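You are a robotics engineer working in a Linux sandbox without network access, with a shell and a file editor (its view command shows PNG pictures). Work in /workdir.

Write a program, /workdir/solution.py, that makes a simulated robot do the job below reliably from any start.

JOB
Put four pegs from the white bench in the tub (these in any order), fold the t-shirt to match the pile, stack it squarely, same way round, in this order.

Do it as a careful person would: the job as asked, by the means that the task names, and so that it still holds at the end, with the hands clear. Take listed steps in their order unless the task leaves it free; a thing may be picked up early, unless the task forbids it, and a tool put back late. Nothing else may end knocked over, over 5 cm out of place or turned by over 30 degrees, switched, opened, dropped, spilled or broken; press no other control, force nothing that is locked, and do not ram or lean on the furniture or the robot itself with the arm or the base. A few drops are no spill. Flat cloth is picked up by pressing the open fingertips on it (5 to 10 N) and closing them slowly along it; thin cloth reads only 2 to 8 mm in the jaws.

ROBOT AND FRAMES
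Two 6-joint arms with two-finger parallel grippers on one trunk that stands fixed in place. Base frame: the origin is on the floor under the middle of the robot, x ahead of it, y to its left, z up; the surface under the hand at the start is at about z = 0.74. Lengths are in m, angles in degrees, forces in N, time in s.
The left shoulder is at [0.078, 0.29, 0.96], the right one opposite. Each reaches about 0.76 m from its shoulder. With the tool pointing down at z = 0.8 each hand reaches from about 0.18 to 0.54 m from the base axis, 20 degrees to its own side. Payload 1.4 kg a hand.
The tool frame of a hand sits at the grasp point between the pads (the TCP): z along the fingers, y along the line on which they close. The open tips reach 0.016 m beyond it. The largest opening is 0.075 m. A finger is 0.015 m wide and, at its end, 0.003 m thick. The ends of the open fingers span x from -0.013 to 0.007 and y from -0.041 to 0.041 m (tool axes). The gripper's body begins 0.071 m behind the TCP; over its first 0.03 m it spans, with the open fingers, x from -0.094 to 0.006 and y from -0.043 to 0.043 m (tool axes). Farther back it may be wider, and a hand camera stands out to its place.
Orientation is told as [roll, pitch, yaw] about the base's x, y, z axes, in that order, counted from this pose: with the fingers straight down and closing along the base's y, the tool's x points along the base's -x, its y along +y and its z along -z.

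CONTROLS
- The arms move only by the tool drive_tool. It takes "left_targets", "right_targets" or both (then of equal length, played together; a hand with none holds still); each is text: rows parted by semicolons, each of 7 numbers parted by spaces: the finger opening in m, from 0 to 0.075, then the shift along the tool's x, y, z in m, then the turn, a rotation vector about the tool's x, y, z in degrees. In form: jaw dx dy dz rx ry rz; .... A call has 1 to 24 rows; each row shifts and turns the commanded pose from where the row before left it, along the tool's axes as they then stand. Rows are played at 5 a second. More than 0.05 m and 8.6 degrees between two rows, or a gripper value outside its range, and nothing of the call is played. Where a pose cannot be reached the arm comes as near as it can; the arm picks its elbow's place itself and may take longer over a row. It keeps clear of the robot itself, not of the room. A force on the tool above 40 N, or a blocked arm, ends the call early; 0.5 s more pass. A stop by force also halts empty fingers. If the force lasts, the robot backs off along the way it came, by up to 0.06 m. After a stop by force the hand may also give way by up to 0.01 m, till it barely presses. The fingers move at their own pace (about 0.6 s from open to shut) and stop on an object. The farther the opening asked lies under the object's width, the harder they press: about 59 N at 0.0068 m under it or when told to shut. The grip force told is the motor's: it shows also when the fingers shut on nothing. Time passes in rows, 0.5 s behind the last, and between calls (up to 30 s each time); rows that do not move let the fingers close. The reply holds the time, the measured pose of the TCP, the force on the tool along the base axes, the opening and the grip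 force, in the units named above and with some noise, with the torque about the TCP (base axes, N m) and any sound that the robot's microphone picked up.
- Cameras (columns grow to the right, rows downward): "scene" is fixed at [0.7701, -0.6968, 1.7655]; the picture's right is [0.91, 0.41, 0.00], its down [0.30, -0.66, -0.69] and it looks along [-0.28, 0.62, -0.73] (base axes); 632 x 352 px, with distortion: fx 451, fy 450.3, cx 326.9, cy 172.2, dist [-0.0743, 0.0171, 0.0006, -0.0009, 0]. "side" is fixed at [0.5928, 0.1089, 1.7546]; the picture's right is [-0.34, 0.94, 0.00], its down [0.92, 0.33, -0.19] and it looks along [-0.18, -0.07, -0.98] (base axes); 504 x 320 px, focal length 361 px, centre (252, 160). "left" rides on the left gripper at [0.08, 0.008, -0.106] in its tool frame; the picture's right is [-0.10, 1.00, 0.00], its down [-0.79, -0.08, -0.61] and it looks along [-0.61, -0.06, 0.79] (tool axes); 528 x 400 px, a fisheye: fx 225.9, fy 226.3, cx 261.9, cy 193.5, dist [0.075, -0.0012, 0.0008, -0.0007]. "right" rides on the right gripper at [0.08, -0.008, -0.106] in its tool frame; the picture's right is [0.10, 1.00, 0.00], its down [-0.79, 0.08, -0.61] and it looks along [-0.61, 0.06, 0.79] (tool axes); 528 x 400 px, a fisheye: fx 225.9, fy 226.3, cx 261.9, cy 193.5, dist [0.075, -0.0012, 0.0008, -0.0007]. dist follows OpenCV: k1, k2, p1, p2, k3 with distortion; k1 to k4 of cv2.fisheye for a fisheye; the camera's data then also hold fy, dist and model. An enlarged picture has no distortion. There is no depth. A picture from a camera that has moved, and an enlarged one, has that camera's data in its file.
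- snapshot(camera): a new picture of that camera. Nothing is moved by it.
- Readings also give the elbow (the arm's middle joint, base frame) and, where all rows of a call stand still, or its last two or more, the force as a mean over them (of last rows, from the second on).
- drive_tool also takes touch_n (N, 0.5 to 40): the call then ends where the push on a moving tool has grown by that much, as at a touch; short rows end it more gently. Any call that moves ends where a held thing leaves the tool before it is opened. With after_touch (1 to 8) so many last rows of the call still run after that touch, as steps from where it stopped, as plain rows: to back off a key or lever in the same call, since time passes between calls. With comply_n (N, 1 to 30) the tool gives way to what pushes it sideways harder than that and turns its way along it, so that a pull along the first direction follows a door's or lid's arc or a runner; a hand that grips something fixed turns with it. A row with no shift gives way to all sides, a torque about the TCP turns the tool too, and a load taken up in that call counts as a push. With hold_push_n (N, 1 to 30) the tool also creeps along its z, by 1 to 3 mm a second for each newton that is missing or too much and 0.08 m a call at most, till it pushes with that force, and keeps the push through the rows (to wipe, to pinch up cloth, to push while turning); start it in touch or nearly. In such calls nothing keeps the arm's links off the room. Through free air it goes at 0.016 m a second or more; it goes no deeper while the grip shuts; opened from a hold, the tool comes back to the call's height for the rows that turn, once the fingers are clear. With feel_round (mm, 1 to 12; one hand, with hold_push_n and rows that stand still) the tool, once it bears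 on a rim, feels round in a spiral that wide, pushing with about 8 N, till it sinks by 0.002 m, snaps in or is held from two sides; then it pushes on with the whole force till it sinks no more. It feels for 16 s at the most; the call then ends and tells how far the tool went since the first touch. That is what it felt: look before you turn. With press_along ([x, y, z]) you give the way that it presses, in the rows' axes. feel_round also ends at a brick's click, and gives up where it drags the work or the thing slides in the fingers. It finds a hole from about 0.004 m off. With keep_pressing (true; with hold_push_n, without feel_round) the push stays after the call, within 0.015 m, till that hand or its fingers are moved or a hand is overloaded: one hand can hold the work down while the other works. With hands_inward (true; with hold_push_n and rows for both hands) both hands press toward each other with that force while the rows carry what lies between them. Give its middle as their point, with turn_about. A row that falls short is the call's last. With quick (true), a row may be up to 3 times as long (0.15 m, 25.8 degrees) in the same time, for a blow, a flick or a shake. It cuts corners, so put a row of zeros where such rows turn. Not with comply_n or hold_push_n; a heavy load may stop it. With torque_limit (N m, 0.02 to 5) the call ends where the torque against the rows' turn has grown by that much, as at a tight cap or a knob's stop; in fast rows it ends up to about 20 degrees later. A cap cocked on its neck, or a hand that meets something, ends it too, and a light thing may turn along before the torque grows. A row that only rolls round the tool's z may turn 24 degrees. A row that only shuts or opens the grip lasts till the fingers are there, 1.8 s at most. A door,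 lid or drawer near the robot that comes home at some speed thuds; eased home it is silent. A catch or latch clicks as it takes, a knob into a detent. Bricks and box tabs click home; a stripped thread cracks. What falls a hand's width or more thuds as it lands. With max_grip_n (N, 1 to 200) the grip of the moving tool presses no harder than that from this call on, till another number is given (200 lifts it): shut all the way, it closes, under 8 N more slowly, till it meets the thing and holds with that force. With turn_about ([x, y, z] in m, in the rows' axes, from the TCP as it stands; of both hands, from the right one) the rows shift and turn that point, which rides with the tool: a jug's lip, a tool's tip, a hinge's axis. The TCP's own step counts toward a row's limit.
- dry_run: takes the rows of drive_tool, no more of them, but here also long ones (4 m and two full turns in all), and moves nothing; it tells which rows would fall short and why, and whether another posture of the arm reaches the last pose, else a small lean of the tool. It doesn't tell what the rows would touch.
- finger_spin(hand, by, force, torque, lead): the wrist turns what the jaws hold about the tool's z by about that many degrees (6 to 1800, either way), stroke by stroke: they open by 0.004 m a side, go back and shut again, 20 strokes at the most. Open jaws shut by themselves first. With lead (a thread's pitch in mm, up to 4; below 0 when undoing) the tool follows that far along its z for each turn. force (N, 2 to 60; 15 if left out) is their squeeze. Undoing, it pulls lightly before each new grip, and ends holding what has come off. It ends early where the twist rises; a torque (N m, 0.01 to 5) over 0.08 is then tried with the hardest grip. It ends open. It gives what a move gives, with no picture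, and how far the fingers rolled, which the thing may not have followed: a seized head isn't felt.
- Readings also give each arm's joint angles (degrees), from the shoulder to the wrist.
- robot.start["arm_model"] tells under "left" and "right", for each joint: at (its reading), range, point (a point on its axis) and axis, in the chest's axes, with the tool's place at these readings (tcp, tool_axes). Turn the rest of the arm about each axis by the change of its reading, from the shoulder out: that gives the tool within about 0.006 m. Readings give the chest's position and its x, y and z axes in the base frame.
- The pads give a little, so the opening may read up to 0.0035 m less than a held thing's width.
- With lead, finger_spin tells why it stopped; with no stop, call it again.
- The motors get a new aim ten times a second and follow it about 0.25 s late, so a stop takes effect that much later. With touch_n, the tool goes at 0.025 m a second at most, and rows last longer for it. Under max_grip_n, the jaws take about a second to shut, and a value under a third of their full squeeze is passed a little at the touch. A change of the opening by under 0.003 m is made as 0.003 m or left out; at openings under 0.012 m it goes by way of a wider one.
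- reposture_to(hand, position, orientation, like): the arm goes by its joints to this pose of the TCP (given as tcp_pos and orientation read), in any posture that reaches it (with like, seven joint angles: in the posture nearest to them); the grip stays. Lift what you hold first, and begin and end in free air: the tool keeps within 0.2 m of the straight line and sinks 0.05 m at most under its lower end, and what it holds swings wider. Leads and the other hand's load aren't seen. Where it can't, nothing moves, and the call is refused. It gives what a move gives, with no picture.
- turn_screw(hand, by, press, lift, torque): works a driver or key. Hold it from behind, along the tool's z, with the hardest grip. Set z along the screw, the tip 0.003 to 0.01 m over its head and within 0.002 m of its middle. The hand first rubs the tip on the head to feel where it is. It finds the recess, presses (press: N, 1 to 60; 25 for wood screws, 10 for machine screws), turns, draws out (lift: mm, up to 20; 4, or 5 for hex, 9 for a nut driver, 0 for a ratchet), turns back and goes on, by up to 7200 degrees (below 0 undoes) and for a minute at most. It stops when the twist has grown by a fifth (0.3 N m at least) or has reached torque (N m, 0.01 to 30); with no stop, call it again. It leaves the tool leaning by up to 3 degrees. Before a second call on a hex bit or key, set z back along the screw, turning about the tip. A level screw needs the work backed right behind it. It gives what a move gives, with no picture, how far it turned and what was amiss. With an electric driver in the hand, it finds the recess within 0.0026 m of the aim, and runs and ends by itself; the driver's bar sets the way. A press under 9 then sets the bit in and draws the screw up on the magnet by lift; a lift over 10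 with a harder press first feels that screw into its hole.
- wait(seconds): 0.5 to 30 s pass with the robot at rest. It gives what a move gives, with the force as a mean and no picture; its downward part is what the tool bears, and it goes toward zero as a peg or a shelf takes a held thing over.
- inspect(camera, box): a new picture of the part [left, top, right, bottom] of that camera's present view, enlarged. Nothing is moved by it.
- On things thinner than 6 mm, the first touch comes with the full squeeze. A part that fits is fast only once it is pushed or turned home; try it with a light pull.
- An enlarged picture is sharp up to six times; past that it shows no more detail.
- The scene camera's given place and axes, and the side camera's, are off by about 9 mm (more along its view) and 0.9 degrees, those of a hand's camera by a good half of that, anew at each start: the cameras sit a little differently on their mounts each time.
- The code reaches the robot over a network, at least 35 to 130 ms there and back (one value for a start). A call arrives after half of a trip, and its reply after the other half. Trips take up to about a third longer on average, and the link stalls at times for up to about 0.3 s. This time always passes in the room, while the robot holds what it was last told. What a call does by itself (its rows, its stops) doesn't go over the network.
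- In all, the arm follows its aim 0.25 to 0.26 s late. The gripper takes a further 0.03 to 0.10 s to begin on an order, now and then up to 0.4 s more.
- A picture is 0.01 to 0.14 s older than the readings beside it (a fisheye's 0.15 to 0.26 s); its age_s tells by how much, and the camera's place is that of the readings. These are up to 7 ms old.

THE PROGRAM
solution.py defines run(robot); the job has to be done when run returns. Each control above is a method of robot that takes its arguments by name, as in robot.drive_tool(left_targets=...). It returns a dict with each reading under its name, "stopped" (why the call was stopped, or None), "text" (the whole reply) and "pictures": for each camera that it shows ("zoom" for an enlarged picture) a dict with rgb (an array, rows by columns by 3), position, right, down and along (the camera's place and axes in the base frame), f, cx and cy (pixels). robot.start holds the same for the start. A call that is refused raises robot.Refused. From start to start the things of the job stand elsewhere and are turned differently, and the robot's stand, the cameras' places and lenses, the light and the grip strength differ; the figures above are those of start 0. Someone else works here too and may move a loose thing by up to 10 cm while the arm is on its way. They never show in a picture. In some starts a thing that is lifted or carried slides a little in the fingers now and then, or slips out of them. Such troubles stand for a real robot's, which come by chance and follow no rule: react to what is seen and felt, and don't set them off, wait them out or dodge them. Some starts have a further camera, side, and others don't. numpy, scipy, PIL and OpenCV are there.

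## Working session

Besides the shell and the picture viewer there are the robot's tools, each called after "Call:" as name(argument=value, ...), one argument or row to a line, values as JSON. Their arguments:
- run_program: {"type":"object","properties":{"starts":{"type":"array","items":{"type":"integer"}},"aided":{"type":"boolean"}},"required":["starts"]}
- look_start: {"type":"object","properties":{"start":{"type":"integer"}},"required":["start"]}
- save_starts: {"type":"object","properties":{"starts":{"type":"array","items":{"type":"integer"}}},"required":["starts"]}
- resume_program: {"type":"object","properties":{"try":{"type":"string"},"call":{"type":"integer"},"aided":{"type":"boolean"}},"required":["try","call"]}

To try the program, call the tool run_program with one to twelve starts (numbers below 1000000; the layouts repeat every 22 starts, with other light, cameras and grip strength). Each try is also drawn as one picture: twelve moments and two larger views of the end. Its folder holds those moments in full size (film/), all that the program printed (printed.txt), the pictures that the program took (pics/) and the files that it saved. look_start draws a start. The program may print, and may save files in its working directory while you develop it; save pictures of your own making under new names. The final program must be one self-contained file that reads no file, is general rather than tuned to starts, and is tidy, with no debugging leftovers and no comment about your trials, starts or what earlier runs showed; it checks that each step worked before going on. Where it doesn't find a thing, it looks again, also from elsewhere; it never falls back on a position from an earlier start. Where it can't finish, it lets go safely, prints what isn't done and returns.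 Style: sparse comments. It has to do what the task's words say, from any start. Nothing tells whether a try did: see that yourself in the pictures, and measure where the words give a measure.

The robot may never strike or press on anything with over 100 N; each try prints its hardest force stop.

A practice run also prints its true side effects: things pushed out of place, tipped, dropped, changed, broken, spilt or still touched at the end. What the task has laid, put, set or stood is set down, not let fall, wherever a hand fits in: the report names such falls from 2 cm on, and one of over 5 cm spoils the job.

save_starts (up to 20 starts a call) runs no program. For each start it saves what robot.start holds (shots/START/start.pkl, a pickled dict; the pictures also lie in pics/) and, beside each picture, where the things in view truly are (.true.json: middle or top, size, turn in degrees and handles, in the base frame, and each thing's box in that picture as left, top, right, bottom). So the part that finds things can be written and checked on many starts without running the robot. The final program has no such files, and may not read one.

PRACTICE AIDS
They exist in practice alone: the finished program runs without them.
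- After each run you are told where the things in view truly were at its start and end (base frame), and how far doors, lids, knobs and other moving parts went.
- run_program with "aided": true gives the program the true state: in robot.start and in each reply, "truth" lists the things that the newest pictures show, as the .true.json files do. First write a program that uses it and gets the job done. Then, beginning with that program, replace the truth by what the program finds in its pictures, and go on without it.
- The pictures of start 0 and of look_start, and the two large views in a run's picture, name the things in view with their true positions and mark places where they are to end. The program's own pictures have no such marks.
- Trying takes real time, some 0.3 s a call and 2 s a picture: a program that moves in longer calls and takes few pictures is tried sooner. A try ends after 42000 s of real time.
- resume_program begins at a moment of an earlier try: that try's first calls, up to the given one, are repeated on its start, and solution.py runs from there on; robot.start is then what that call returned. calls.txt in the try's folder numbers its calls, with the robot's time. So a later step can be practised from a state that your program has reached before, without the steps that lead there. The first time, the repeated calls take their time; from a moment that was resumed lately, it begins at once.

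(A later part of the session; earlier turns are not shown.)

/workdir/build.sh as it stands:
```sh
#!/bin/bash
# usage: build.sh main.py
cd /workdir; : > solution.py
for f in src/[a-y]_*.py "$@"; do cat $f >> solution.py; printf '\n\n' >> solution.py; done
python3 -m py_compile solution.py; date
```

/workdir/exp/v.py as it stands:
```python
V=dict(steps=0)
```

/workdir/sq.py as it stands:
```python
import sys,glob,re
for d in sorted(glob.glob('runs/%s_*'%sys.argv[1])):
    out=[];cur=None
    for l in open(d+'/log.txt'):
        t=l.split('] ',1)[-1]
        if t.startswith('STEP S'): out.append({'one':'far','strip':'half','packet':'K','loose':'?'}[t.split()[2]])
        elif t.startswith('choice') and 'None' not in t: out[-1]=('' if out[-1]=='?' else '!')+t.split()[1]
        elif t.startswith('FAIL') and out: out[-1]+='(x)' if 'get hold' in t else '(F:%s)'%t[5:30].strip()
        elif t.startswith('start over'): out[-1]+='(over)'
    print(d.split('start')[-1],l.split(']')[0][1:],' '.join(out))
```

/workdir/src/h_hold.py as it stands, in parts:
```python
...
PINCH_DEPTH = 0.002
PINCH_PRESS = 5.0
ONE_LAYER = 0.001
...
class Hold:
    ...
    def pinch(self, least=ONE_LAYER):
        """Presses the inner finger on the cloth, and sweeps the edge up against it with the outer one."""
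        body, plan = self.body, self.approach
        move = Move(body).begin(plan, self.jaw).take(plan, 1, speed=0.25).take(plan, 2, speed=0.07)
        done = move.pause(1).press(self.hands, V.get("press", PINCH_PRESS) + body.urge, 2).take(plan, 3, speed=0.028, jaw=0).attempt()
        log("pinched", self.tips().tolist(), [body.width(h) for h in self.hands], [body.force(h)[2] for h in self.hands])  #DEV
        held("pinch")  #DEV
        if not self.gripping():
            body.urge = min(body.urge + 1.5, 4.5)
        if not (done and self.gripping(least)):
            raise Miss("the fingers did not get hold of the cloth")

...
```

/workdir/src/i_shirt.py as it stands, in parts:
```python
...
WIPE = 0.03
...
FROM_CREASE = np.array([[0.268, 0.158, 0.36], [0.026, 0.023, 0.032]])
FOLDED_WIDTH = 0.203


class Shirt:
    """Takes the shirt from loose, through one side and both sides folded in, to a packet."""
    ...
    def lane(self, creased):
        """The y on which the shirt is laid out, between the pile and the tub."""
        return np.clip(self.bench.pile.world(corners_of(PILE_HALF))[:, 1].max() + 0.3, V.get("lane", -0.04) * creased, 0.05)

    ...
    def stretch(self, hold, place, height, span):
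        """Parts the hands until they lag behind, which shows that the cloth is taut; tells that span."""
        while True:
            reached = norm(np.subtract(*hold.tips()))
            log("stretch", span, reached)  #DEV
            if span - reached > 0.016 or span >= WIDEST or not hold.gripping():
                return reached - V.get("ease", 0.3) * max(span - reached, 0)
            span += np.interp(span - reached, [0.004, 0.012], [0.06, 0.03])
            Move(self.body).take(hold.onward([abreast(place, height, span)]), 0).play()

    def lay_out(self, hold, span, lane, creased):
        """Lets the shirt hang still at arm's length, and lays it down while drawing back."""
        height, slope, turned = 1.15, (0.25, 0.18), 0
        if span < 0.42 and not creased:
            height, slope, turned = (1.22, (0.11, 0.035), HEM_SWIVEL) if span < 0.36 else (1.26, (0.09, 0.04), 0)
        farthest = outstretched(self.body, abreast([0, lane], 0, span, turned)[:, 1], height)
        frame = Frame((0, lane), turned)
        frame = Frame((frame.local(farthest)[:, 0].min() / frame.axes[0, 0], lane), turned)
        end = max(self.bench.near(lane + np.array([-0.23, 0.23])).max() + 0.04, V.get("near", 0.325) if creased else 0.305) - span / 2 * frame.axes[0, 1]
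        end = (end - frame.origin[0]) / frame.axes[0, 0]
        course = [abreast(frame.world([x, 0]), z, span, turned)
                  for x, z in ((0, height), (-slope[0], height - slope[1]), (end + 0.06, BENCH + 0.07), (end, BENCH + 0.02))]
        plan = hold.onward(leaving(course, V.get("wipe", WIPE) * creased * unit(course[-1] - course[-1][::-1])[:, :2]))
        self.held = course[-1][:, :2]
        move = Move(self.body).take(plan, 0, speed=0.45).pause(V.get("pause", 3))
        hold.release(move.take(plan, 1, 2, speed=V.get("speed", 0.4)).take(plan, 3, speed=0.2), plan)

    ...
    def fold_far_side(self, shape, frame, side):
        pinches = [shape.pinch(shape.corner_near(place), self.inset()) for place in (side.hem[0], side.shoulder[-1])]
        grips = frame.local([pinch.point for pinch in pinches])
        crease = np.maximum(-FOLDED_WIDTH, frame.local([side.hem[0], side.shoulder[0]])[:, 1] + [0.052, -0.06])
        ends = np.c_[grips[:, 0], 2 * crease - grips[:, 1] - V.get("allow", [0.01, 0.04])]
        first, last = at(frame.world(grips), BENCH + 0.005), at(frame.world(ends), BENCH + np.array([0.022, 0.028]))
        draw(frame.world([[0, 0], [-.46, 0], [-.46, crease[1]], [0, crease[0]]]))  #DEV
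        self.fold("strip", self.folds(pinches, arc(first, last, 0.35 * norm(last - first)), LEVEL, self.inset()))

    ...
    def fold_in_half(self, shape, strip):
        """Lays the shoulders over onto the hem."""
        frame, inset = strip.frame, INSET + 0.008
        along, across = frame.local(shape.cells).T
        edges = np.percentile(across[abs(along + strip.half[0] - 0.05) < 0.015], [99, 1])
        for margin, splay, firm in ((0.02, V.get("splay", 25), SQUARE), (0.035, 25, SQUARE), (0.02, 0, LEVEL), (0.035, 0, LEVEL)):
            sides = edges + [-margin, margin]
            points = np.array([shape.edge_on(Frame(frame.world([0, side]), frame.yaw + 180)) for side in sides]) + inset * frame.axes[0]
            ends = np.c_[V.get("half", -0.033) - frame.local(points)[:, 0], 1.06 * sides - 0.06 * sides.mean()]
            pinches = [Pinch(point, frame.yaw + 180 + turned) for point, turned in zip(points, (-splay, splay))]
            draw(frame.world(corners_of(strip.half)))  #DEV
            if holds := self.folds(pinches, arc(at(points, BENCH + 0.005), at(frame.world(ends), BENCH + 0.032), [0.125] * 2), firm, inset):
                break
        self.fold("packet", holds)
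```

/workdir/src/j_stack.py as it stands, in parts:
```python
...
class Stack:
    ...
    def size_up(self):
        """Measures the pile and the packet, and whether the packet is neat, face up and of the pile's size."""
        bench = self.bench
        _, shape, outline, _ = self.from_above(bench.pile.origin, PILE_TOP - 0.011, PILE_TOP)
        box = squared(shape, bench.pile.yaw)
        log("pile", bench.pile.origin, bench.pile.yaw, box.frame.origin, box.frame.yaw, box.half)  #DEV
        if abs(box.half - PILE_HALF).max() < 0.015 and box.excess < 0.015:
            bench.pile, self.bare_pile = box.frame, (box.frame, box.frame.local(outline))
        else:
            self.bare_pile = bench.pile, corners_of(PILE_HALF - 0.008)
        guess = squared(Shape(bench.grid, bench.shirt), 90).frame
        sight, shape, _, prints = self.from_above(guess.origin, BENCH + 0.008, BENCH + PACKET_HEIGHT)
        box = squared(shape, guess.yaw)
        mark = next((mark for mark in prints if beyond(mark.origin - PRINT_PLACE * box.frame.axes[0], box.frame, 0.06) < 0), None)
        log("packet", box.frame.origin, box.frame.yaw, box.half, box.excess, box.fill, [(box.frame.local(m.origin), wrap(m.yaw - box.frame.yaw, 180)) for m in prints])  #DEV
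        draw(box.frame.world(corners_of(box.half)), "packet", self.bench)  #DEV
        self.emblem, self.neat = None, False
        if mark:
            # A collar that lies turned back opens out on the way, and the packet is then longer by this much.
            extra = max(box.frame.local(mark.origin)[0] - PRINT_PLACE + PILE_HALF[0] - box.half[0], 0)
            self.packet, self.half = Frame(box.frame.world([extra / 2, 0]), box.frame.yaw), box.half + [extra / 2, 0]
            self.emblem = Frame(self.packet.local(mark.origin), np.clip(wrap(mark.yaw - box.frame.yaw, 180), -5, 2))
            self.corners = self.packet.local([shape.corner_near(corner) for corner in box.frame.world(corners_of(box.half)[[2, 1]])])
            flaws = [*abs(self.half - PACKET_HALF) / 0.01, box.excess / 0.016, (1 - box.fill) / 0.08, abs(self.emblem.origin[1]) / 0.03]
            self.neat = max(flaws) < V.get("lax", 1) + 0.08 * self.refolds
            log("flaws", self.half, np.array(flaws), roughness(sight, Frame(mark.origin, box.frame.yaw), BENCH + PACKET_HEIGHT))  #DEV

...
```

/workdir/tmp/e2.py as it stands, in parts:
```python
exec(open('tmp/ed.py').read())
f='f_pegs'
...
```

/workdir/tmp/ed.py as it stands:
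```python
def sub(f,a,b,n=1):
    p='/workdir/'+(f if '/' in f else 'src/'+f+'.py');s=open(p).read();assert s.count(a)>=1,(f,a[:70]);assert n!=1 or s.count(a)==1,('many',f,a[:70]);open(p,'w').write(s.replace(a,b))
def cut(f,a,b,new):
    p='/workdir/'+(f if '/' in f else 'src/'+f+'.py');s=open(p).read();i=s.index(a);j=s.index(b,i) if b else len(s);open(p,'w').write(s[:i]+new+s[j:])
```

View /workdir/v/a.png

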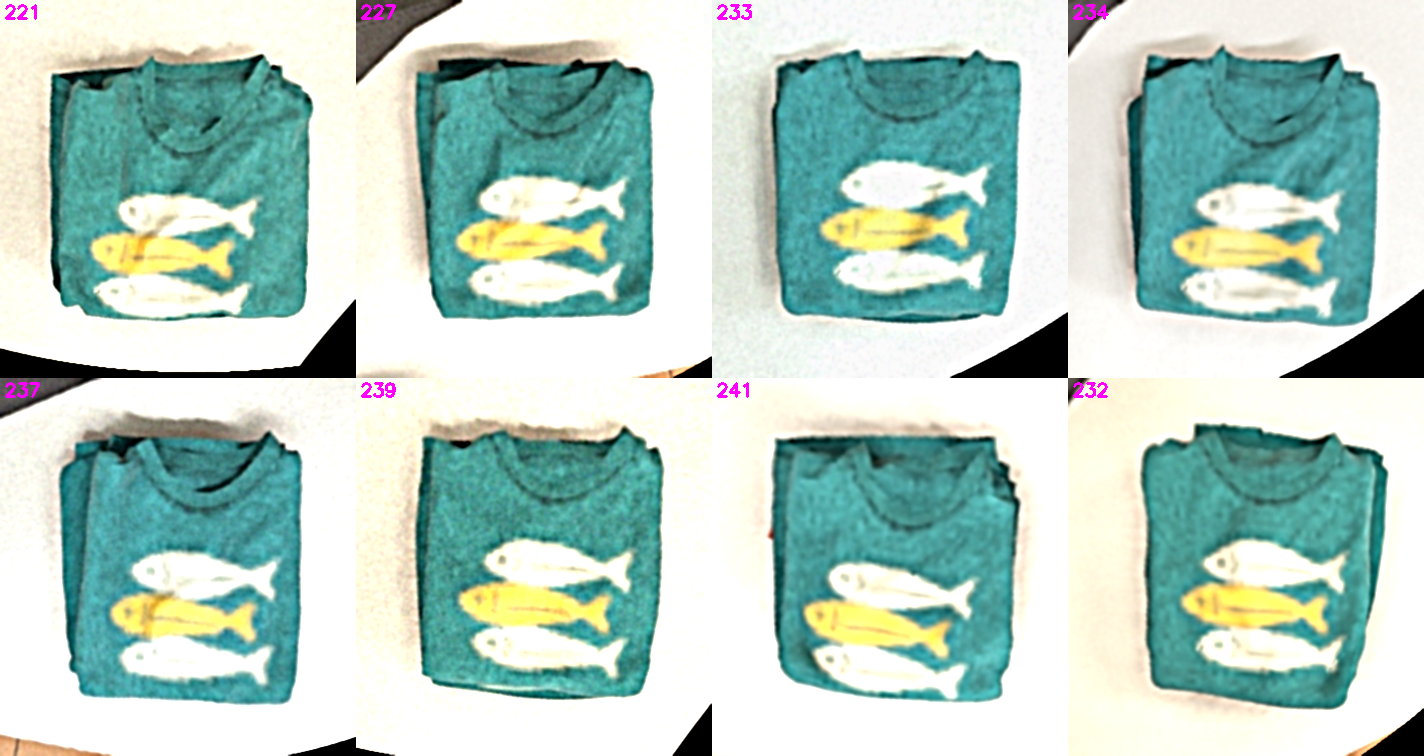

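```bash
cd /workdir; export OPENBLAS_NUM_THREADS=1; grep -n "V\.get" src/*.py | cut -c1-220; cat > tmp/e3.py <<'E'
exec(open('tmp/ed.py').read())
sub('h_hold','V.get("press", PINCH_PRESS)','PINCH_PRESS')
f='i_shirt'
sub(f,'V.get("lane", -0.04) * creased','-0.04 * creased')
sub(f,'V.get("ease", 0.3)','0.3')
sub(f,'V.get("near", 0.325)','0.325')
sub(f,'V.get("wipe", WIPE)','WIPE',2)
sub(f,'V.get("pause", 3)','3')
sub(f,'V.get("speed", 0.4)','0.4')
sub(f,'V.get("allow", [0.01, 0.04])','[0.01, 0.04]')
sub(f,'V.get("splay", 25)','25')
sub(f,'V.get("half", -0.033) -','-HALF_FOLD_SHORT -')
sub(f,'FOLDED_WIDTH = 0.203\n','FOLDED_WIDTH = 0.203\n# The fold takes up some cloth, so the shoulders are laid this far short of their mirror image.\nHALF_FOLD_SHORT = 0.033\n')
sub('j_stack','V.get("lax", 1)','1')
E
python3 tmp/e3.py; grep -n "V\.get" src/*.py; echo 'V=dict(limit=12500)' > exp/v.py; ./build.sh exp/devlib.py exp/main.py exp/v.py
cat > final.sh <<'E'
#!/bin/bash
cd /workdir; for f in src/[a-y]_*.py; do cat $f; printf '\n\n'; done | grep -v '#DEV$' | sed -e :a -e '/^\n*$/{$d;N;ba' -e '}' > ${1:-solution.py}
python3 -m py_compile ${1:-solution.py}; wc -l ${1:-solution.py}; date
E
chmod +x final.sh; ./final.sh tmp/final.py; grep -n "DEV\|log(\|draw(\|held(\|_S\b" tmp/final.py; cp -r src old/src_029
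(echo "import glob;DIRS=sorted(glob.glob('runs/027_*'))[3:4]"; cat tmp/st2.py) | python3 - | cut -c1-200; cd sim; timeout 400 python3 go.py 1 2:1 pegs=False "V=[dict(steps=16)]" 2>&1 | tail -3; grep -h "FAIL\|Error\|tow\|lies\|END\|flaws" ../tmp/w/1_0/log.txt ../tmp/w/2_1/log.txt | cut -c1-200 | tail -30
```

```text
src/h_hold.py:86:        done = move.pause(1).press(self.hands, V.get("press", PINCH_PRESS) + body.urge, 2).take(plan, 3, speed=0.028, jaw=0).attempt()
src/i_shirt.py:45:        return np.clip(self.bench.pile.world(corners_of(PILE_HALF))[:, 1].max() + 0.3, V.get("lane", -0.04) * creased, 0.05)
src/i_shirt.py:129:                return reached - V.get("ease", 0.3) * max(span - reached, 0)
src/i_shirt.py:141:        end = max(self.bench.near(lane + np.array([-0.23, 0.23])).max() + 0.04, V.get("near", 0.325) if creased else 0.305) - span / 2 * frame.axes[0, 1]
src/i_shirt.py:145:        plan = hold.onward(leaving(course, V.get("wipe", WIPE) * creased * unit(course[-1] - course[-1][::-1])[:, :2]))
src/i_shirt.py:147:        move = Move(self.body).take(plan, 0, speed=0.45).pause(V.get("pause", 3))
src/i_shirt.py:148:        hold.release(move.take(plan, 1, 2, speed=V.get("speed", 0.4)).take(plan, 3, speed=0.2), plan)
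src/i_shirt.py:175:        ends = np.c_[grips[:, 0], 2 * crease - grips[:, 1] - V.get("allow", [0.01, 0.04])]
src/i_shirt.py:183:        course = np.array(leaving(course, V.get("wipe", WIPE) * unit((course[-1] - course[0])[:, :2])))
src/i_shirt.py:204:        for margin, splay, firm in ((0.02, V.get("splay", 25), SQUARE), (0.035, 25, SQUARE), (0.02, 0, LEVEL), (0.035, 0, LEVEL)):
src/i_shirt.py:207:            ends = np.c_[V.get("half", -0.033) - frame.local(points)[:, 0], 1.06 * sides - 0.06 * sides.mean()]
src/j_stack.py:138:            self.neat = max(flaws) < V.get("lax", 1) + 0.08 * self.refolds
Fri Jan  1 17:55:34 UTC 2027
2064 tmp/final.py
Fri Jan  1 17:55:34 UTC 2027
1615:    def just_held(self, pair):
1626:            if side.sense < 0 and not self.just_held(side.hem[:1]) and self.creases < 6 and patient:
1629:        pairs = [("hem", pair) for pair in shape.hems() if not self.just_held(pair) and patient]
1638:                  if not self.just_held(pair) and patient and not self.heaped]
1640:        edges = sorted(shape.edges(), key=lambda edge: 0.25 * self.just_held(edge[1]) - self.dice.normal(edge[0], doubt))
1831:    return np.percentile(np.hypot(*np.gradient(np.log(shade + 0.01)))[3:-3, 3:-3], 90)
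runs/027_start227
    flaws [0.117 0.103] [0.406 0.369 0.137 0.284 0.427] 0.14
    tows [0.2, 0.3, 0.4, 0.5]
    tow 0.2375 [-0.079 -0.078] [[-0.0618, 0.5879], [-0.0889, -0.0876]] -108.4488 -108.6253
--> packet True False False 1
    lies 1 [ 0.003 -0.014] -5.2098 -6.5405 off 0.0247 [-0.117 -0.117] [0.119 0.106] pile moved [ 0.001 -0.   ] 0.026 rough 0.0564
    tugs [[0.0104, array([-0.079,  0.073]), 0.042, array([-0.021, -0.006])]]
    tow 0.0013 [-0.079  0.073] [[-0.0696, 0.0664], [-0.0907, 0.0619]] 5.2886 5.2801
--> lies True False False 2
    lies 1 [-0.007 -0.008] 3.2972 3.0028 off 0.0152 [-0.129 -0.115] [0.116 0.113] pile moved [-0.001 -0.001] 0.1728 rough 0.053
--> lies True True True 2
Not done: the t-shirt is not neatly folded; the t-shirt does not lie squarely on the pile. Last trouble: it did not come out right.
1 t=136/175 pegs 0 tub 0.000 0 pile 0.000 [] 0 []
2:1 t=281/104 pegs 0 tub 0.000 0 pile 0.000 [] 0 []
[123 136s 175] END the t-shirt is not neatly folded; the t-shirt does not lie squarely on the pile 3 {'edges': [-0.218, 0.574, 0.032, -0.729], 'size': [0.054, 0.049], 'yaw': 33, 'fill': 0.0, 'neck': [
[174 281s 104] END the t-shirt is not neatly folded; the t-shirt does not lie squarely on the pile 16 {'edges': [-0.171, 0.608, 0.295, -0.408], 'size': [0.321, 0.431], 'yaw': 19, 'fill': 0.08, 'neck':
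```

```bash
cd /workdir; grep -v "seen" tmp/w/1_0/log.txt | cut -c1-220 | tail -32
```

```text
[5 2s 1] variant {'steps': 16}
[5 2s 1] pegs []
[5 2s 1] STEP Shirt.work loose
[5 2s 1] choice any [[0.4035, -0.0034], [0.4097, -0.165]] 2.0089
[6 7s 3] pinched [[0.402, -0.0025, 0.7446], [0.4087, -0.1652, 0.7426]] [0.0084, 0.0168] [4.6391, 3.0486]
[6 7s 3] pinch [array([-0.096,  0.383]), array([0.015, 0.114])]
[7 9s 5] stretch 0.1657 0.1657
[8 10s 5] stretch 0.2257 0.2255
[9 11s 6] stretch 0.2857 0.2799
[10 11s 6] stretch 0.3392 0.2968
[10 11s 6] hang [array([-0.096,  0.383]), array([0.015, 0.114])]
[17 19s 13] STEP Shirt.work loose
[17 19s 14] choice any [[0.5053, 0.1148], [0.3961, -0.156]] 1.7181
[18 24s 16] pinched [[0.5037, 0.1151, 0.7437], [0.3946, -0.1564, 0.7435]] [0.0042, 0.0042] [3.5634, 5.2392]
[18 24s 16] pinch [array([0.103, 0.436]), array([0.236, 0.125])]
[19 26s 21] stretch 0.2959 0.2959
[20 27s 24] stretch 0.3559 0.3319
[20 27s 24] hang [array([0.103, 0.436]), array([0.236, 0.125])]
[27 35s 57] STEP Shirt.work loose
[27 35s 57] choice any [[0.3598, 0.1353], [0.345, 0.0583]] 2.2175
[28 40s 71] pinched [[0.3595, 0.1358, 0.7448], [0.3445, 0.0575, 0.7426]] [0.0084, 0.0168] [5.0202, 5.0454]
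[28 40s 71] pinch [array([-0.007,  0.445]), array([-0.134,  0.084])]
[29 42s 94] stretch 0.0823 0.0824
[30 43s 104] stretch 0.1423 0.1423
[31 44s 111] stretch 0.2023 0.2023
[32 45s 118] stretch 0.2623 0.2432
[32 45s 118] hang [array([-0.007,  0.445]), array([-0.134,  0.084])]
[39 53s 169] STEP Bench.search loose
[59 71s 171] STEP Bench.search loose
[80 92s 172] STEP Bench.search loose
[101 113s 174] STEP Bench.search loose
[123 136s 175] END the t-shirt is not neatly folded; the t-shirt does not lie squarely on the pile 3 {'edges': [-0.218, 0.574, 0.032, -0.729], 'size': [0.054, 0.049], 'yaw': 33, 'fill': 0.0, 'neck': [-0.131, 0.652], 'up'
```

```bash
cd /workdir; tail -3 solution.py
```

```text
V=dict(limit=12500)
```

Call:
run_program(
  starts=[298,299,300,301,304,307,308,312,313,315,316,318],
)

```text
start 298: the program ran to its end; ended at 1184 s after 651 calls; force stops 0; side effects: none; picture: runs/029_start298/film.png
truly, at the start (base frame, m): peg middle [0.451, 0.417, 0.748], turned 14.0 degrees; peg tub top [0.674, 0.404, 0.744], turned -63.0 degrees; peg middle [0.368, -0.01, 0.748], turned -106.0 degrees; peg middle [0.518, 0.046, 0.748], turned 26.0 degrees; peg middle [0.46, 0.266, 0.748], turned 150.0 degrees; teal t-shirt middle [0.558, -0.203, 0.77], its own corners (two of the hem, then the upper outer ends) [[0.486, -0.237, 0.742], [0.568, -0.232, 0.745], [0.604, -0.276, 0.741], [0.458, -0.17, 0.741]], the middle of its top edge [0.65, -0.158, 0.749], 18% lying open
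truly, at the end (base frame, m): peg middle [0.663, 0.395, 0.752], turned -67.0 degrees; peg tub top [0.676, 0.398, 0.744], turned -64.0 degrees; peg middle [0.688, 0.409, 0.752], turned -64.0 degrees; peg middle [0.662, 0.393, 0.768], turned 119.0 degrees; peg middle [0.686, 0.411, 0.768], turned -62.0 degrees; teal t-shirt middle [0.436, 0.082, 0.754], its own corners (two of the hem, then the upper outer ends) [[0.408, 0.016, 0.743], [0.358, -0.18, 0.744], [0.593, 0.004, 0.748], [0.403, 0.21, 0.741]], the middle of its top edge [0.497, 0.219, 0.746], 47% lying open
Not done: the t-shirt is not neatly folded; the t-shirt does not lie squarely on the pile. Last trouble: it did not come out right.

start 299: the program ran to its end; ended at 134 s after 151 calls; force stops 0; side effects: none; picture: runs/029_start299/film.png
truly, at the start (base frame, m): peg middle [0.217, -0.088, 0.748], turned -52.0 degrees; peg tub top [0.477, 0.257, 0.744], turned 16.0 degrees; peg middle [0.431, 0.082, 0.748], turned -149.0 degrees; peg middle [0.177, 0.208, 0.748], turned 81.0 degrees; peg middle [0.694, 0.366, 0.748], turned 64.0 degrees; teal t-shirt middle [0.424, -0.174, 0.77], its own corners (two of the hem, then the upper outer ends) [[0.347, -0.154, 0.742], [0.413, -0.203, 0.745], [0.412, -0.26, 0.741], [0.369, -0.085, 0.741]], the middle of its top edge [0.523, -0.199, 0.749], 18% lying open; tub middle [0.477, 0.257, 0.765], turned 16.0 degrees
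truly, at the end (base frame, m): peg middle [0.474, 0.269, 0.752], turned 16.0 degrees; peg tub top [0.477, 0.257, 0.744], turned 16.0 degrees; peg middle [0.486, 0.243, 0.752], turned -168.0 degrees; peg middle [0.474, 0.271, 0.768], turned 15.0 degrees; peg middle [0.175, 0.203, 0.748], turned 82.0 degrees; teal t-shirt middle [0.424, -0.174, 0.77], its own corners (two of the hem, then the upper outer ends) [[0.347, -0.154, 0.742], [0.413, -0.203, 0.745], [0.412, -0.26, 0.741], [0.369, -0.085, 0.741]], the middle of its top edge [0.523, -0.199, 0.749], 18% lying open
Not done: only 3 pegs are known to be in the tub; the t-shirt is not neatly folded; the t-shirt does not lie squarely on the pile. Last trouble: a peg is out of reach.

start 300: the program ran to its end; ended at 1379 s after 760 calls; force stops 0; side effects: none; picture: runs/029_start300/film.png
truly, at the start (base frame, m): peg middle [0.448, 0.075, 0.748], turned 168.0 degrees; peg tub top [0.644, -0.01, 0.744], turned 59.0 degrees; peg middle [0.385, 0.321, 0.748], turned 37.0 degrees; peg middle [0.732, 0.386, 0.748], turned 105.0 degrees; peg middle [0.264, 0.263, 0.748], turned 12.0 degrees; teal t-shirt middle [0.352, -0.22, 0.77], its own corners (two of the hem, then the upper outer ends) [[0.271, -0.214, 0.742], [0.346, -0.25, 0.745], [0.356, -0.306, 0.741], [0.28, -0.142, 0.741]], the middle of its top edge [0.453, -0.225, 0.749], 18% lying open; tub middle [0.644, -0.01, 0.765], turned 59.0 degrees
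truly, at the end (base frame, m): peg middle [0.663, -0.026, 0.778], turned 63.0 degrees; peg tub top [0.646, -0.012, 0.755], turned 60.0 degrees; peg middle [0.636, 0.0, 0.764], turned -118.0 degrees; peg middle [0.66, -0.025, 0.762], turned 64.0 degrees; peg middle [0.632, -0.009, 0.78], turned 54.0 degrees; teal t-shirt middle [0.535, -0.018, 0.751], its own corners (two of the hem, then the upper outer ends) [[0.459, 0.021, 0.749], [0.327, -0.032, 0.746], [0.505, -0.104, 0.741], [0.716, 0.058, 0.754]], the middle of its top edge [0.697, -0.017, 0.743], 46% lying open
Not done: the t-shirt is not neatly folded; the t-shirt does not lie squarely on the pile; the tub is not back in its place. Last trouble: the fingers did not get hold of the cloth.

start 301: the program ran to its end; ended at 385 s after 236 calls; force stops 0; side effects: none; picture: runs/029_start301/film.png
truly, at the start (base frame, m): peg middle [0.565, 0.294, 0.748], turned 170.0 degrees; peg tub top [0.761, 0.068, 0.744], turned -17.0 degrees; peg middle [0.361, 0.047, 0.748], turned 40.0 degrees; peg middle [0.551, 0.066, 0.748], turned 102.0 degrees; peg middle [0.455, 0.336, 0.748], turned 171.0 degrees; teal t-shirt middle [0.501, -0.103, 0.77], its own corners (two of the hem, then the upper outer ends) [[0.428, -0.136, 0.742], [0.511, -0.132, 0.745], [0.546, -0.177, 0.741], [0.402, -0.069, 0.741]], the middle of its top edge [0.593, -0.059, 0.749], 18% lying open
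truly, at the end (base frame, m): peg middle [0.767, 0.094, 0.752], turned 164.0 degrees; peg tub top [0.76, 0.079, 0.744], turned -17.0 degrees; peg middle [0.758, 0.062, 0.752], turned 165.0 degrees; peg middle [0.768, 0.093, 0.768], turned 161.0 degrees; peg middle [0.757, 0.062, 0.768], turned 166.0 degrees; teal t-shirt middle [0.603, -0.507, 0.793], its own corners (two of the hem, then the upper outer ends) [[0.731, -0.501, 0.781], [0.691, -0.618, 0.787], [0.567, -0.502, 0.786], [0.623, -0.539, 0.794]], the middle of its top edge [0.702, -0.562, 0.787], 27% lying open
The job is done.

start 304: the program ran to its end; ended at 389 s after 246 calls; force stops 0; side effects: none; picture: runs/029_start304/film.png
truly, at the start (base frame, m): peg middle [0.225, -0.057, 0.748], turned -178.0 degrees; peg tub top [0.689, 0.124, 0.744], turned 4.0 degrees; peg middle [0.766, 0.264, 0.748], turned 48.0 degrees; peg middle [0.361, -0.018, 0.748], turned -85.0 degrees; peg middle [0.226, 0.306, 0.748], turned 168.0 degrees; teal t-shirt middle [0.349, -0.214, 0.77], its own corners (two of the hem, then the upper outer ends) [[0.269, -0.225, 0.742], [0.349, -0.245, 0.745], [0.37, -0.298, 0.741], [0.264, -0.153, 0.741]], the middle of its top edge [0.45, -0.199, 0.749], 18% lying open; tub middle [0.689, 0.124, 0.765], turned 4.0 degrees
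truly, at the end (base frame, m): peg middle [0.691, 0.148, 0.752], turned -6.0 degrees; peg tub top [0.7, 0.139, 0.744], turned 4.0 degrees; peg middle [0.7, 0.116, 0.752], turned 177.0 degrees; peg middle [0.695, 0.152, 0.768], turned 0.0 degrees; peg middle [0.695, 0.121, 0.768], turned 8.0 degrees; teal t-shirt middle [0.386, -0.463, 0.793], its own corners (two of the hem, then the upper outer ends) [[0.464, -0.396, 0.792], [0.512, -0.515, 0.796], [0.373, -0.44, 0.786], [0.43, -0.472, 0.791]], the middle of its top edge [0.506, -0.448, 0.789], 29% lying open
The job is done.

start 307: the program ran to its end; ended at 689 s after 406 calls; force stops 0; side effects: none; picture: runs/029_start307/film.png
truly, at the start (base frame, m): peg middle [0.557, 0.308, 0.748], turned -175.0 degrees; peg tub top [0.771, 0.447, 0.744], turned -123.0 degrees; peg middle [0.257, 0.503, 0.748], turned 94.0 degrees; peg middle [0.478, 0.225, 0.748], turned 136.0 degrees; peg middle [0.456, 0.541, 0.748], turned 41.0 degrees; teal t-shirt middle [0.417, 0.088, 0.77], its own corners (two of the hem, then the upper outer ends) [[0.337, 0.097, 0.742], [0.409, 0.058, 0.745], [0.416, 0.001, 0.741], [0.35, 0.169, 0.741]], the middle of its top edge [0.518, 0.077, 0.749], 18% lying open
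truly, at the end (base frame, m): peg middle [0.755, 0.461, 0.752], turned -119.0 degrees; peg tub top [0.763, 0.453, 0.744], turned -120.0 degrees; peg middle [0.775, 0.44, 0.752], turned 61.0 degrees; peg middle [0.75, 0.459, 0.768], turned 58.0 degrees; peg middle [0.776, 0.445, 0.768], turned 62.0 degrees; teal t-shirt middle [0.451, -0.41, 0.793], its own corners (two of the hem, then the upper outer ends) [[0.521, -0.335, 0.787], [0.573, -0.411, 0.799], [0.423, -0.391, 0.786], [0.498, -0.418, 0.803]], the middle of its top edge [0.564, -0.387, 0.789], 28% lying open
The job is done.

start 308: the program ran to its end; ended at 997 s after 607 calls; force stops 1, the hardest at 40 N; side effects: none; picture: runs/029_start308/film.png
truly, at the start (base frame, m): peg middle [0.587, 0.206, 0.748], turned 98.0 degrees; peg tub top [0.368, 0.313, 0.744], turned 165.0 degrees; peg middle [0.347, -0.192, 0.748], turned -151.0 degrees; peg middle [0.732, 0.043, 0.748], turned -71.0 degrees; peg middle [0.485, 0.067, 0.748], turned -86.0 degrees; teal t-shirt middle [0.564, -0.202, 0.77], its own corners (two of the hem, then the upper outer ends) [[0.483, -0.195, 0.742], [0.557, -0.232, 0.745], [0.566, -0.288, 0.741], [0.494, -0.123, 0.741]], the middle of its top edge [0.665, -0.209, 0.749], 18% lying open; tub middle [0.368, 0.313, 0.765], turned 165.0 degrees
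truly, at the end (base frame, m): peg middle [0.377, 0.302, 0.768], turned -13.0 degrees; peg tub top [0.378, 0.315, 0.744], turned 166.0 degrees; peg middle [0.387, 0.331, 0.752], turned 163.0 degrees; peg middle [0.386, 0.329, 0.768], turned -8.0 degrees; peg middle [0.375, 0.299, 0.752], turned -16.0 degrees; teal t-shirt middle [0.443, -0.587, 0.793], its own corners (two of the hem, then the upper outer ends) [[0.532, -0.569, 0.787], [0.535, -0.639, 0.797], [0.438, -0.59, 0.787], [0.478, -0.621, 0.803]], the middle of its top edge [0.555, -0.635, 0.786], 29% lying open
The job is done.

start 312: the program ran to its end; ended at 412 s after 253 calls; force stops 0; side effects: none; picture: runs/029_start312/film.png
truly, at the start (base frame, m): peg middle [0.682, -0.046, 0.748], turned -120.0 degrees; peg tub top [0.334, 0.187, 0.744], turned -70.0 degrees; peg middle [0.67, 0.292, 0.748], turned -97.0 degrees; peg middle [0.503, 0.284, 0.748], turned 172.0 degrees; peg middle [0.327, 0.325, 0.748], turned 85.0 degrees; teal t-shirt middle [0.495, -0.218, 0.77], its own corners (two of the hem, then the upper outer ends) [[0.416, -0.205, 0.742], [0.487, -0.248, 0.745], [0.491, -0.304, 0.741], [0.432, -0.134, 0.741]], the middle of its top edge [0.596, -0.234, 0.749], 18% lying open; tub middle [0.334, 0.187, 0.765], turned -70.0 degrees
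truly, at the end (base frame, m): peg middle [0.352, 0.204, 0.752], turned -71.0 degrees; peg tub top [0.334, 0.193, 0.744], turned -70.0 degrees; peg middle [0.351, 0.199, 0.768], turned 111.0 degrees; peg middle [0.347, 0.204, 0.784], turned -71.0 degrees; peg middle [0.321, 0.186, 0.752], turned 110.0 degrees; teal t-shirt middle [0.519, -0.523, 0.794], its own corners (two of the hem, then the upper outer ends) [[0.619, -0.485, 0.789], [0.634, -0.584, 0.802], [0.494, -0.562, 0.789], [0.52, -0.548, 0.812]], the middle of its top edge [0.628, -0.535, 0.788], 28% lying open
The job is done.

start 313: the program ran to its end; ended at 376 s after 230 calls; force stops 0; side effects: none; picture: runs/029_start313/film.png
truly, at the start (base frame, m): peg middle [0.22, 0.295, 0.748], turned 170.0 degrees; peg tub top [0.354, 0.179, 0.744], turned 111.0 degrees; peg middle [0.492, 0.023, 0.748], turned 175.0 degrees; peg middle [0.627, 0.074, 0.748], turned -61.0 degrees; peg middle [0.709, -0.144, 0.748], turned -122.0 degrees; teal t-shirt middle [0.353, -0.231, 0.77], its own corners (two of the hem, then the upper outer ends) [[0.272, -0.234, 0.742], [0.35, -0.262, 0.745], [0.366, -0.317, 0.741], [0.274, -0.162, 0.741]], the middle of its top edge [0.455, -0.227, 0.749], 17% lying open; tub middle [0.354, 0.179, 0.765], turned 111.0 degrees
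truly, at the end (base frame, m): peg middle [0.339, 0.156, 0.768], turned -68.0 degrees; peg tub top [0.35, 0.183, 0.744], turned 111.0 degrees; peg middle [0.365, 0.185, 0.752], turned 112.0 degrees; peg middle [0.33, 0.186, 0.752], turned 111.0 degrees; peg middle [0.361, 0.192, 0.768], turned -67.0 degrees; teal t-shirt middle [0.391, -0.601, 0.794], its own corners (two of the hem, then the upper outer ends) [[0.487, -0.54, 0.787], [0.516, -0.595, 0.789], [0.39, -0.646, 0.79], [0.422, -0.615, 0.807]], the middle of its top edge [0.488, -0.565, 0.787], 28% lying open
The job is done.

start 315: the program ran to its end; ended at 420 s after 268 calls; force stops 0; side effects: none; picture: runs/029_start315/film.png
truly, at the start (base frame, m): peg middle [0.218, 0.11, 0.748], turned -68.0 degrees; peg tub top [0.673, 0.189, 0.744], turned -60.0 degrees; peg middle [0.217, -0.155, 0.748], turned 90.0 degrees; peg middle [0.301, 0.161, 0.748], turned 115.0 degrees; peg middle [0.296, -0.003, 0.748], turned -146.0 degrees; teal t-shirt middle [0.432, -0.172, 0.77], its own corners (two of the hem, then the upper outer ends) [[0.353, -0.185, 0.742], [0.433, -0.203, 0.745], [0.456, -0.255, 0.741], [0.345, -0.113, 0.741]], the middle of its top edge [0.532, -0.155, 0.749], 18% lying open; tub middle [0.673, 0.189, 0.765], turned -60.0 degrees
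truly, at the end (base frame, m): peg middle [0.681, 0.203, 0.752], turned -69.0 degrees; peg tub top [0.663, 0.192, 0.744], turned -62.0 degrees; peg middle [0.651, 0.183, 0.752], turned 119.0 degrees; peg middle [0.684, 0.199, 0.768], turned 114.0 degrees; peg middle [0.654, 0.187, 0.768], turned 116.0 degrees; teal t-shirt middle [0.391, -0.571, 0.793], its own corners (two of the hem, then the upper outer ends) [[0.503, -0.57, 0.786], [0.497, -0.63, 0.793], [0.373, -0.568, 0.786], [0.402, -0.601, 0.808]], the middle of its top edge [0.49, -0.624, 0.794], 27% lying open
The job is done.

start 316: the program ran to its end; ended at 462 s after 295 calls; force stops 0; side effects: none; picture: runs/029_start316/film.png
truly, at the start (base frame, m): peg middle [0.559, -0.026, 0.748], turned 112.0 degrees; peg tub top [0.648, 0.148, 0.744], turned 43.0 degrees; peg middle [0.484, 0.315, 0.748], turned 109.0 degrees; peg middle [0.33, 0.358, 0.748], turned 61.0 degrees; peg middle [0.457, 0.124, 0.748], turned -149.0 degrees; teal t-shirt middle [0.424, -0.178, 0.77], its own corners (two of the hem, then the upper outer ends) [[0.348, -0.206, 0.742], [0.431, -0.208, 0.745], [0.463, -0.255, 0.741], [0.327, -0.137, 0.741]], the middle of its top edge [0.519, -0.142, 0.749], 18% lying open; tub middle [0.648, 0.148, 0.765], turned 43.0 degrees
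truly, at the end (base frame, m): peg middle [0.626, 0.168, 0.752], turned 32.0 degrees; peg tub top [0.638, 0.16, 0.744], turned 30.0 degrees; peg middle [0.641, 0.14, 0.752], turned 30.0 degrees; peg middle [0.63, 0.171, 0.768], turned -149.0 degrees; peg middle [0.653, 0.143, 0.768], turned -165.0 degrees; teal t-shirt middle [0.395, -0.62, 0.793], its own corners (two of the hem, then the upper outer ends) [[0.51, -0.627, 0.789], [0.469, -0.695, 0.797], [0.374, -0.644, 0.796], [0.422, -0.654, 0.789]], the middle of its top edge [0.485, -0.684, 0.793], 29% lying open
The job is done.

start 318: the program ran to its end; ended at 356 s after 231 calls; force stops 0; side effects: none; picture: runs/029_start318/film.png
truly, at the start (base frame, m): peg middle [0.477, 0.222, 0.748], turned 11.0 degrees; peg tub top [0.41, 0.351, 0.744], turned -150.0 degrees; peg middle [0.573, 0.183, 0.748], turned -109.0 degrees; peg middle [0.485, 0.025, 0.748], turned -48.0 degrees; peg middle [0.683, 0.162, 0.748], turned 150.0 degrees; teal t-shirt middle [0.347, -0.211, 0.77], its own corners (two of the hem, then the upper outer ends) [[0.271, -0.238, 0.742], [0.353, -0.241, 0.745], [0.385, -0.289, 0.741], [0.251, -0.168, 0.741]], the middle of its top edge [0.442, -0.176, 0.749], 17% lying open; tub middle [0.41, 0.351, 0.765], turned -150.0 degrees
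truly, at the end (base frame, m): peg middle [0.412, 0.356, 0.752], turned -147.0 degrees; peg tub top [0.414, 0.347, 0.744], turned -149.0 degrees; peg middle [0.428, 0.334, 0.752], turned 29.0 degrees; peg middle [0.403, 0.374, 0.751], turned 26.0 degrees; peg middle [0.422, 0.334, 0.768], turned 28.0 degrees; teal t-shirt middle [0.463, -0.55, 0.793], its own corners (two of the hem, then the upper outer ends) [[0.512, -0.432, 0.788], [0.581, -0.525, 0.798], [0.469, -0.569, 0.786], [0.504, -0.549, 0.808]], the middle of its top edge [0.557, -0.499, 0.792], 28% lying open
The job is done.
```

```bash
cd /workdir; export OPENBLAS_NUM_THREADS=1; python3 sq.py 029; grep -h "lies \|flaws" runs/029_*/log.txt | cut -c1-200
```

```text
298 651 1184s 12593 any sleeves any sleeves hem side crease far half K K K K(over) any any any hem side crease far half K K K K(over) any any any any any sleeves hem side crease far half K K K K(over) any any any hem side crease far half K K(over) any
299 151 124s 240 
300 760 1379s 12851 any sleeves sleeves sleeves hem side crease far half K K K K K(over) any any hem side crease far half K K K(over) any sleeves any any crease !sleeves hem side crease !crease far half K K K(over) any any crease far half K(x) K K(over) any any
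301 236 384s 5118 any(x) any hem side crease !crease !crease far half K K K
304 246 389s 4494 any any any(x) any hem side crease far half K K
307 406 689s 8683 any any any sleeves hem side crease far half K K(over) any any any sleeves any(F:a movement was stopped (o) any any any sleeves hem side crease far half K K K
308 607 997s 10733 any any sleeves hem side crease !crease !crease far half K K(over) any any any any any hem side(x) side crease !crease !crease !any any hem crease !crease !crease !crease !crease !crease !any any sleeves hem side crease far half K K
312 253 411s 5226 any any any any sleeves hem side crease far half K K
313 230 375s 4939 any any sleeves hem side crease(x) crease far half K K
315 268 419s 4801 any any any any sleeves hem side crease far half K K
316 295 462s 5781 any any hem side crease(F:a movement was stopped (s) any any sleeves hem side crease far half K K
318 231 356s 4898 any(x) any any any sleeves hem side crease far half K K
[205 333s 4595] flaws [0.122 0.111] [0.136 0.372 0.301 0.447 0.109] 0.04
[215 353s 4959] lies 1 [-0.007 -0.007] -15.9808 -12.1831 off 0.0433 [-0.181 -0.17 ] [0.124 0.13 ] pile moved [ 0.002 -0.015] -1.2196 rough 0.0348
[224 369s 5162] lies 1 [-0.007 -0.019] -8.3347 -6.9268 off 0.0374 [-0.178 -0.173] [0.119 0.112] pile moved [-0.002 -0.014] -1.2432 rough 0.0336
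[233 383s 5339] lies 1 [-0.003 -0.013] -0.1894 -0.6506 off 0.013 [-0.172 -0.171] [0.126 0.11 ] pile moved [-0.009 -0.015] -0.7413 rough 0.0414
[323 575s 7465] flaws [0.12  0.104] [0.143 0.333 0.298 0.383 0.177] 0.0933
[333 595s 7720] lies 1 [ 0.003 -0.001] -4.5269 -5.111 off 0.0118 [-0.121 -0.118] [0.146 0.147] pile moved [0.004 0.004] -0.3618 rough 0.0382
[342 619s 8040] lies 1 [0.003 0.005] -1.2448 -2.8447 off 0.0071 [-0.122 -0.119] [0.145 0.147] pile moved [0.005 0.004] -0.2435 rough 0.0377
[351 634s 8184] lies 1 [-0.005 -0.002] -5.172 -4.6701 off 0.0147 [-0.125 -0.12 ] [0.142 0.145] pile moved [0.008 0.006] 0.3058 rough 0.0366
[483 871s 10460] flaws [0.125 0.106] [0.379 0.095 0.335 0.297 0.266] 0.093
[493 891s 10606] lies 1 [0.002 0.003] -2.185 -3.4642 off 0.0079 [-0.128 -0.119] [0.147 0.146] pile moved [0. 0.] -0.0237 rough 0.0333
[502 906s 10703] lies 1 [ 0.    -0.004] -4.2142 -3.9482 off 0.0131 [-0.123 -0.122] [0.146 0.142] pile moved [0.002 0.003] -0.1958 rough 0.038
[511 926s 10844] lies 1 [-0.     0.003] -0.323 -1.0985 off 0.0039 [-0.126 -0.122] [0.147 0.144] pile moved [0.003 0.003] -0.2098 rough 0.0379
[611 1105s 12052] flaws [0.121 0.109] [0.02  0.225 0.393 0.47  0.403] 0.1049
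[621 1130s 12275] lies 1 [-0.013  0.016] 2.4406 2.1212 off 0.0207 [-0.134 -0.118] [0.148 0.147] pile moved [0.    0.001] -0.1372 rough 0.0346
[223 376s 4910] flaws [0.118 0.107] [0.333 0.014 0.404 0.434 0.203] 0.0617
[233 397s 5200] lies 1 [ 0.001 -0.014] -10.6924 -9.6115 off 0.0377 [-0.159 -0.169] [0.132 0.117] pile moved [ 0.004 -0.004] 0.0569 rough 0.0425
[242 413s 5388] lies 1 [-0.001 -0.01 ] -7.7299 -5.7928 off 0.0269 [-0.161 -0.17 ] [0.123 0.112] pile moved [ 0.005 -0.006] -0.0624 rough 0.0453
[251 433s 5653] lies 1 [-0.003 -0.008] -1.9116 -2.9363 off 0.0116 [-0.155 -0.171] [0.119 0.11 ] pile moved [ 0.006 -0.006] 0.1731 rough 0.0467
[260 448s 5782] lies 1 [-0.005 -0.006] 0.2244 0.5292 off 0.0061 [-0.154 -0.173] [0.115 0.109] pile moved [ 0.006 -0.006] 0.1198 rough 0.0499
[344 619s 7532] flaws [0.117 0.114] [0.44  0.7   0.424 0.327 0.21 ] 0.0733
[354 646s 7923] lies 1 [ 0.003 -0.   ] 1.7253 2.8224 off 0.0065 [-0.135 -0.175] [0.149 0.147] pile moved [0. 0.] 0.0 rough 0.0367
[363 667s 8171] lies 1 [0.001 0.002] 2.0122 3.7372 off 0.0058 [-0.135 -0.174] [0.149 0.146] pile moved [0. 0.] 0.0 rough 0.0859
[497 941s 10684] flaws [0.116 0.113] [0.454 0.561 0.279 0.29  0.284] 0.0425
[507 963s 10852] lies 1 [-0.001 -0.012] -9.0811 -4.4068 off 0.0316 [-0.125 -0.182] [0.146 0.154] pile moved [ 0.015 -0.005] -1.47 rough 0.0344
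[516 978s 10939] lies 1 [-0.003 -0.002] -0.7452 -0.2839 off 0.0047 [-0.13  -0.181] [0.144 0.16 ] pile moved [ 0.018 -0.012] -0.7702 rough 0.0468
[584 1124s 11772] flaws [0.117 0.115] [0.359 0.803 0.534 0.506 0.985] 0.0557
[596 1144s 11898] flaws [0.118 0.112] [0.321 0.494 0.173 0.398 0.821] 0.0486
[606 1166s 12071] lies 1 [-0.008 -0.007] 0.2439 1.0568 off 0.0083 [-0.131 -0.188] [0.13  0.133] pile moved [ 0.016 -0.006] -1.4173 rough 0.0414
[202 322s 4202] flaws [0.112 0.107] [0.858 0.026 0.141 0.21  0.661] 0.0733
[212 343s 4749] lies 1 [ 0.015 -0.004] -11.2748 -12.8161 off 0.0381 [-0.125 -0.112] [0.14  0.119] pile moved [ 0.003 -0.015] -4.3557 rough 0.0422
[221 363s 5084] lies 1 [ 0.01  -0.002] -1.776 -0.7257 off 0.0129 [-0.125 -0.117] [0.138 0.106] pile moved [ 0.001 -0.012] -1.908 rough 0.0603
[222 350s 3935] flaws [0.118 0.114] [0.34  0.683 0.265 0.317 0.288] 0.082
[231 369s 4455] lies 1 [-0.005  0.005] 1.9203 0.3283 off 0.0095 [-0.121 -0.107] [0.127 0.129] pile moved [-0.  0.] 0.0334 rough 0.042
[205 316s 3966] flaws [0.123 0.109] [0.239 0.21  0.22  0.451 0.174] 0.0365
[214 333s 4446] lies 1 [-0.017  0.006] 6.798 6.6895 off 0.0302 [-0.148 -0.114] [0.119 0.129] pile moved [-0.002 -0.001] 0.068 rough 0.0435
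[373 629s 8173] flaws [0.118 0.108] [0.299 0.105 0.226 0.345 0.207] 0.0863
[382 647s 8357] lies 1 [-0.013  0.001] 5.5341 4.9989 off 0.0233 [-0.131 -0.117] [0.118 0.126] pile moved [-0.002 -0.002] -0.0066 rough 0.047
[391 670s 8654] lies 1 [-0.01   0.003] 3.8724 3.5521 off 0.0177 [-0.129 -0.111] [0.118 0.122] pile moved [-0.002 -0.002] -0.0045 rough 0.0508
[261 392s 4669] flaws [0.116 0.113] [0.546 0.584 0.305 0.34  0.887] 0.0646
[271 412s 5197] lies 1 [-0.01   0.002] 2.2448 -0.151 off 0.0144 [-0.125 -0.115] [0.131 0.133] pile moved [-0.002  0.003] 0.1511 rough 0.0448
[582 960s 10559] flaws [0.122 0.112] [0.07  0.47  0.328 0.279 0.172] 0.119
[592 980s 10712] lies 1 [-0.003  0.006] 2.1909 1.4785 off 0.0107 [-0.124 -0.111] [0.126 0.128] pile moved [0. 0.] 0.0 rough 0.0419
[229 369s 4773] flaws [0.119 0.109] [0.212 0.232 0.204 0.381 0.391] 0.0472
[238 392s 5195] lies 1 [0.001 0.006] 2.973 3.4714 off 0.0125 [-0.12  -0.107] [0.131 0.122] pile moved [0. 0.] 0.0 rough 0.041
[206 336s 4463] flaws [0.119 0.107] [0.176 0.046 0.269 0.439 0.78 ] 0.0618
[215 355s 4906] lies 1 [-0.009  0.003] 3.1678 2.6759 off 0.0146 [-0.128 -0.11 ] [0.127 0.121] pile moved [-0.001  0.002] 0.1705 rough 0.0499
[243 379s 4278] flaws [0.114 0.103] [0.661 0.442 0.207 0.293 0.121] 0.0503
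[253 400s 4764] lies 1 [ 0.008 -0.006] -4.9224 -5.6551 off 0.017 [-0.116 -0.107] [0.129 0.11 ] pile moved [0.005 0.001] 0.2682 rough 0.0473
[270 421s 5514] flaws [0.121 0.113] [0.043 0.569 0.289 0.403 0.25 ] 0.0448
[280 442s 5747] lies 1 [0.008 0.   ] -2.0716 -3.4028 off 0.0118 [-0.12  -0.114] [0.134 0.121] pile moved [0.003 0.   ] 0.1487 rough 0.0503
[207 320s 4458] flaws [0.118 0.107] [0.255 0.047 0.212 0.224 0.108] 0.0761
[216 338s 4868] lies 1 [-0.013  0.007] 6.7308 6.533 off 0.0258 [-0.137 -0.11 ] [0.12 0.13] pile moved [-0.003  0.003] 0.3569 rough 0.0513
```

```bash
cd /workdir; export OPENBLAS_NUM_THREADS=1; python3 pv.py runs/029_start{301,304,307,308,312,313,315,316,318} n=-1 cols=6 res=.0012 pre=1
```

```text
(no output)
```

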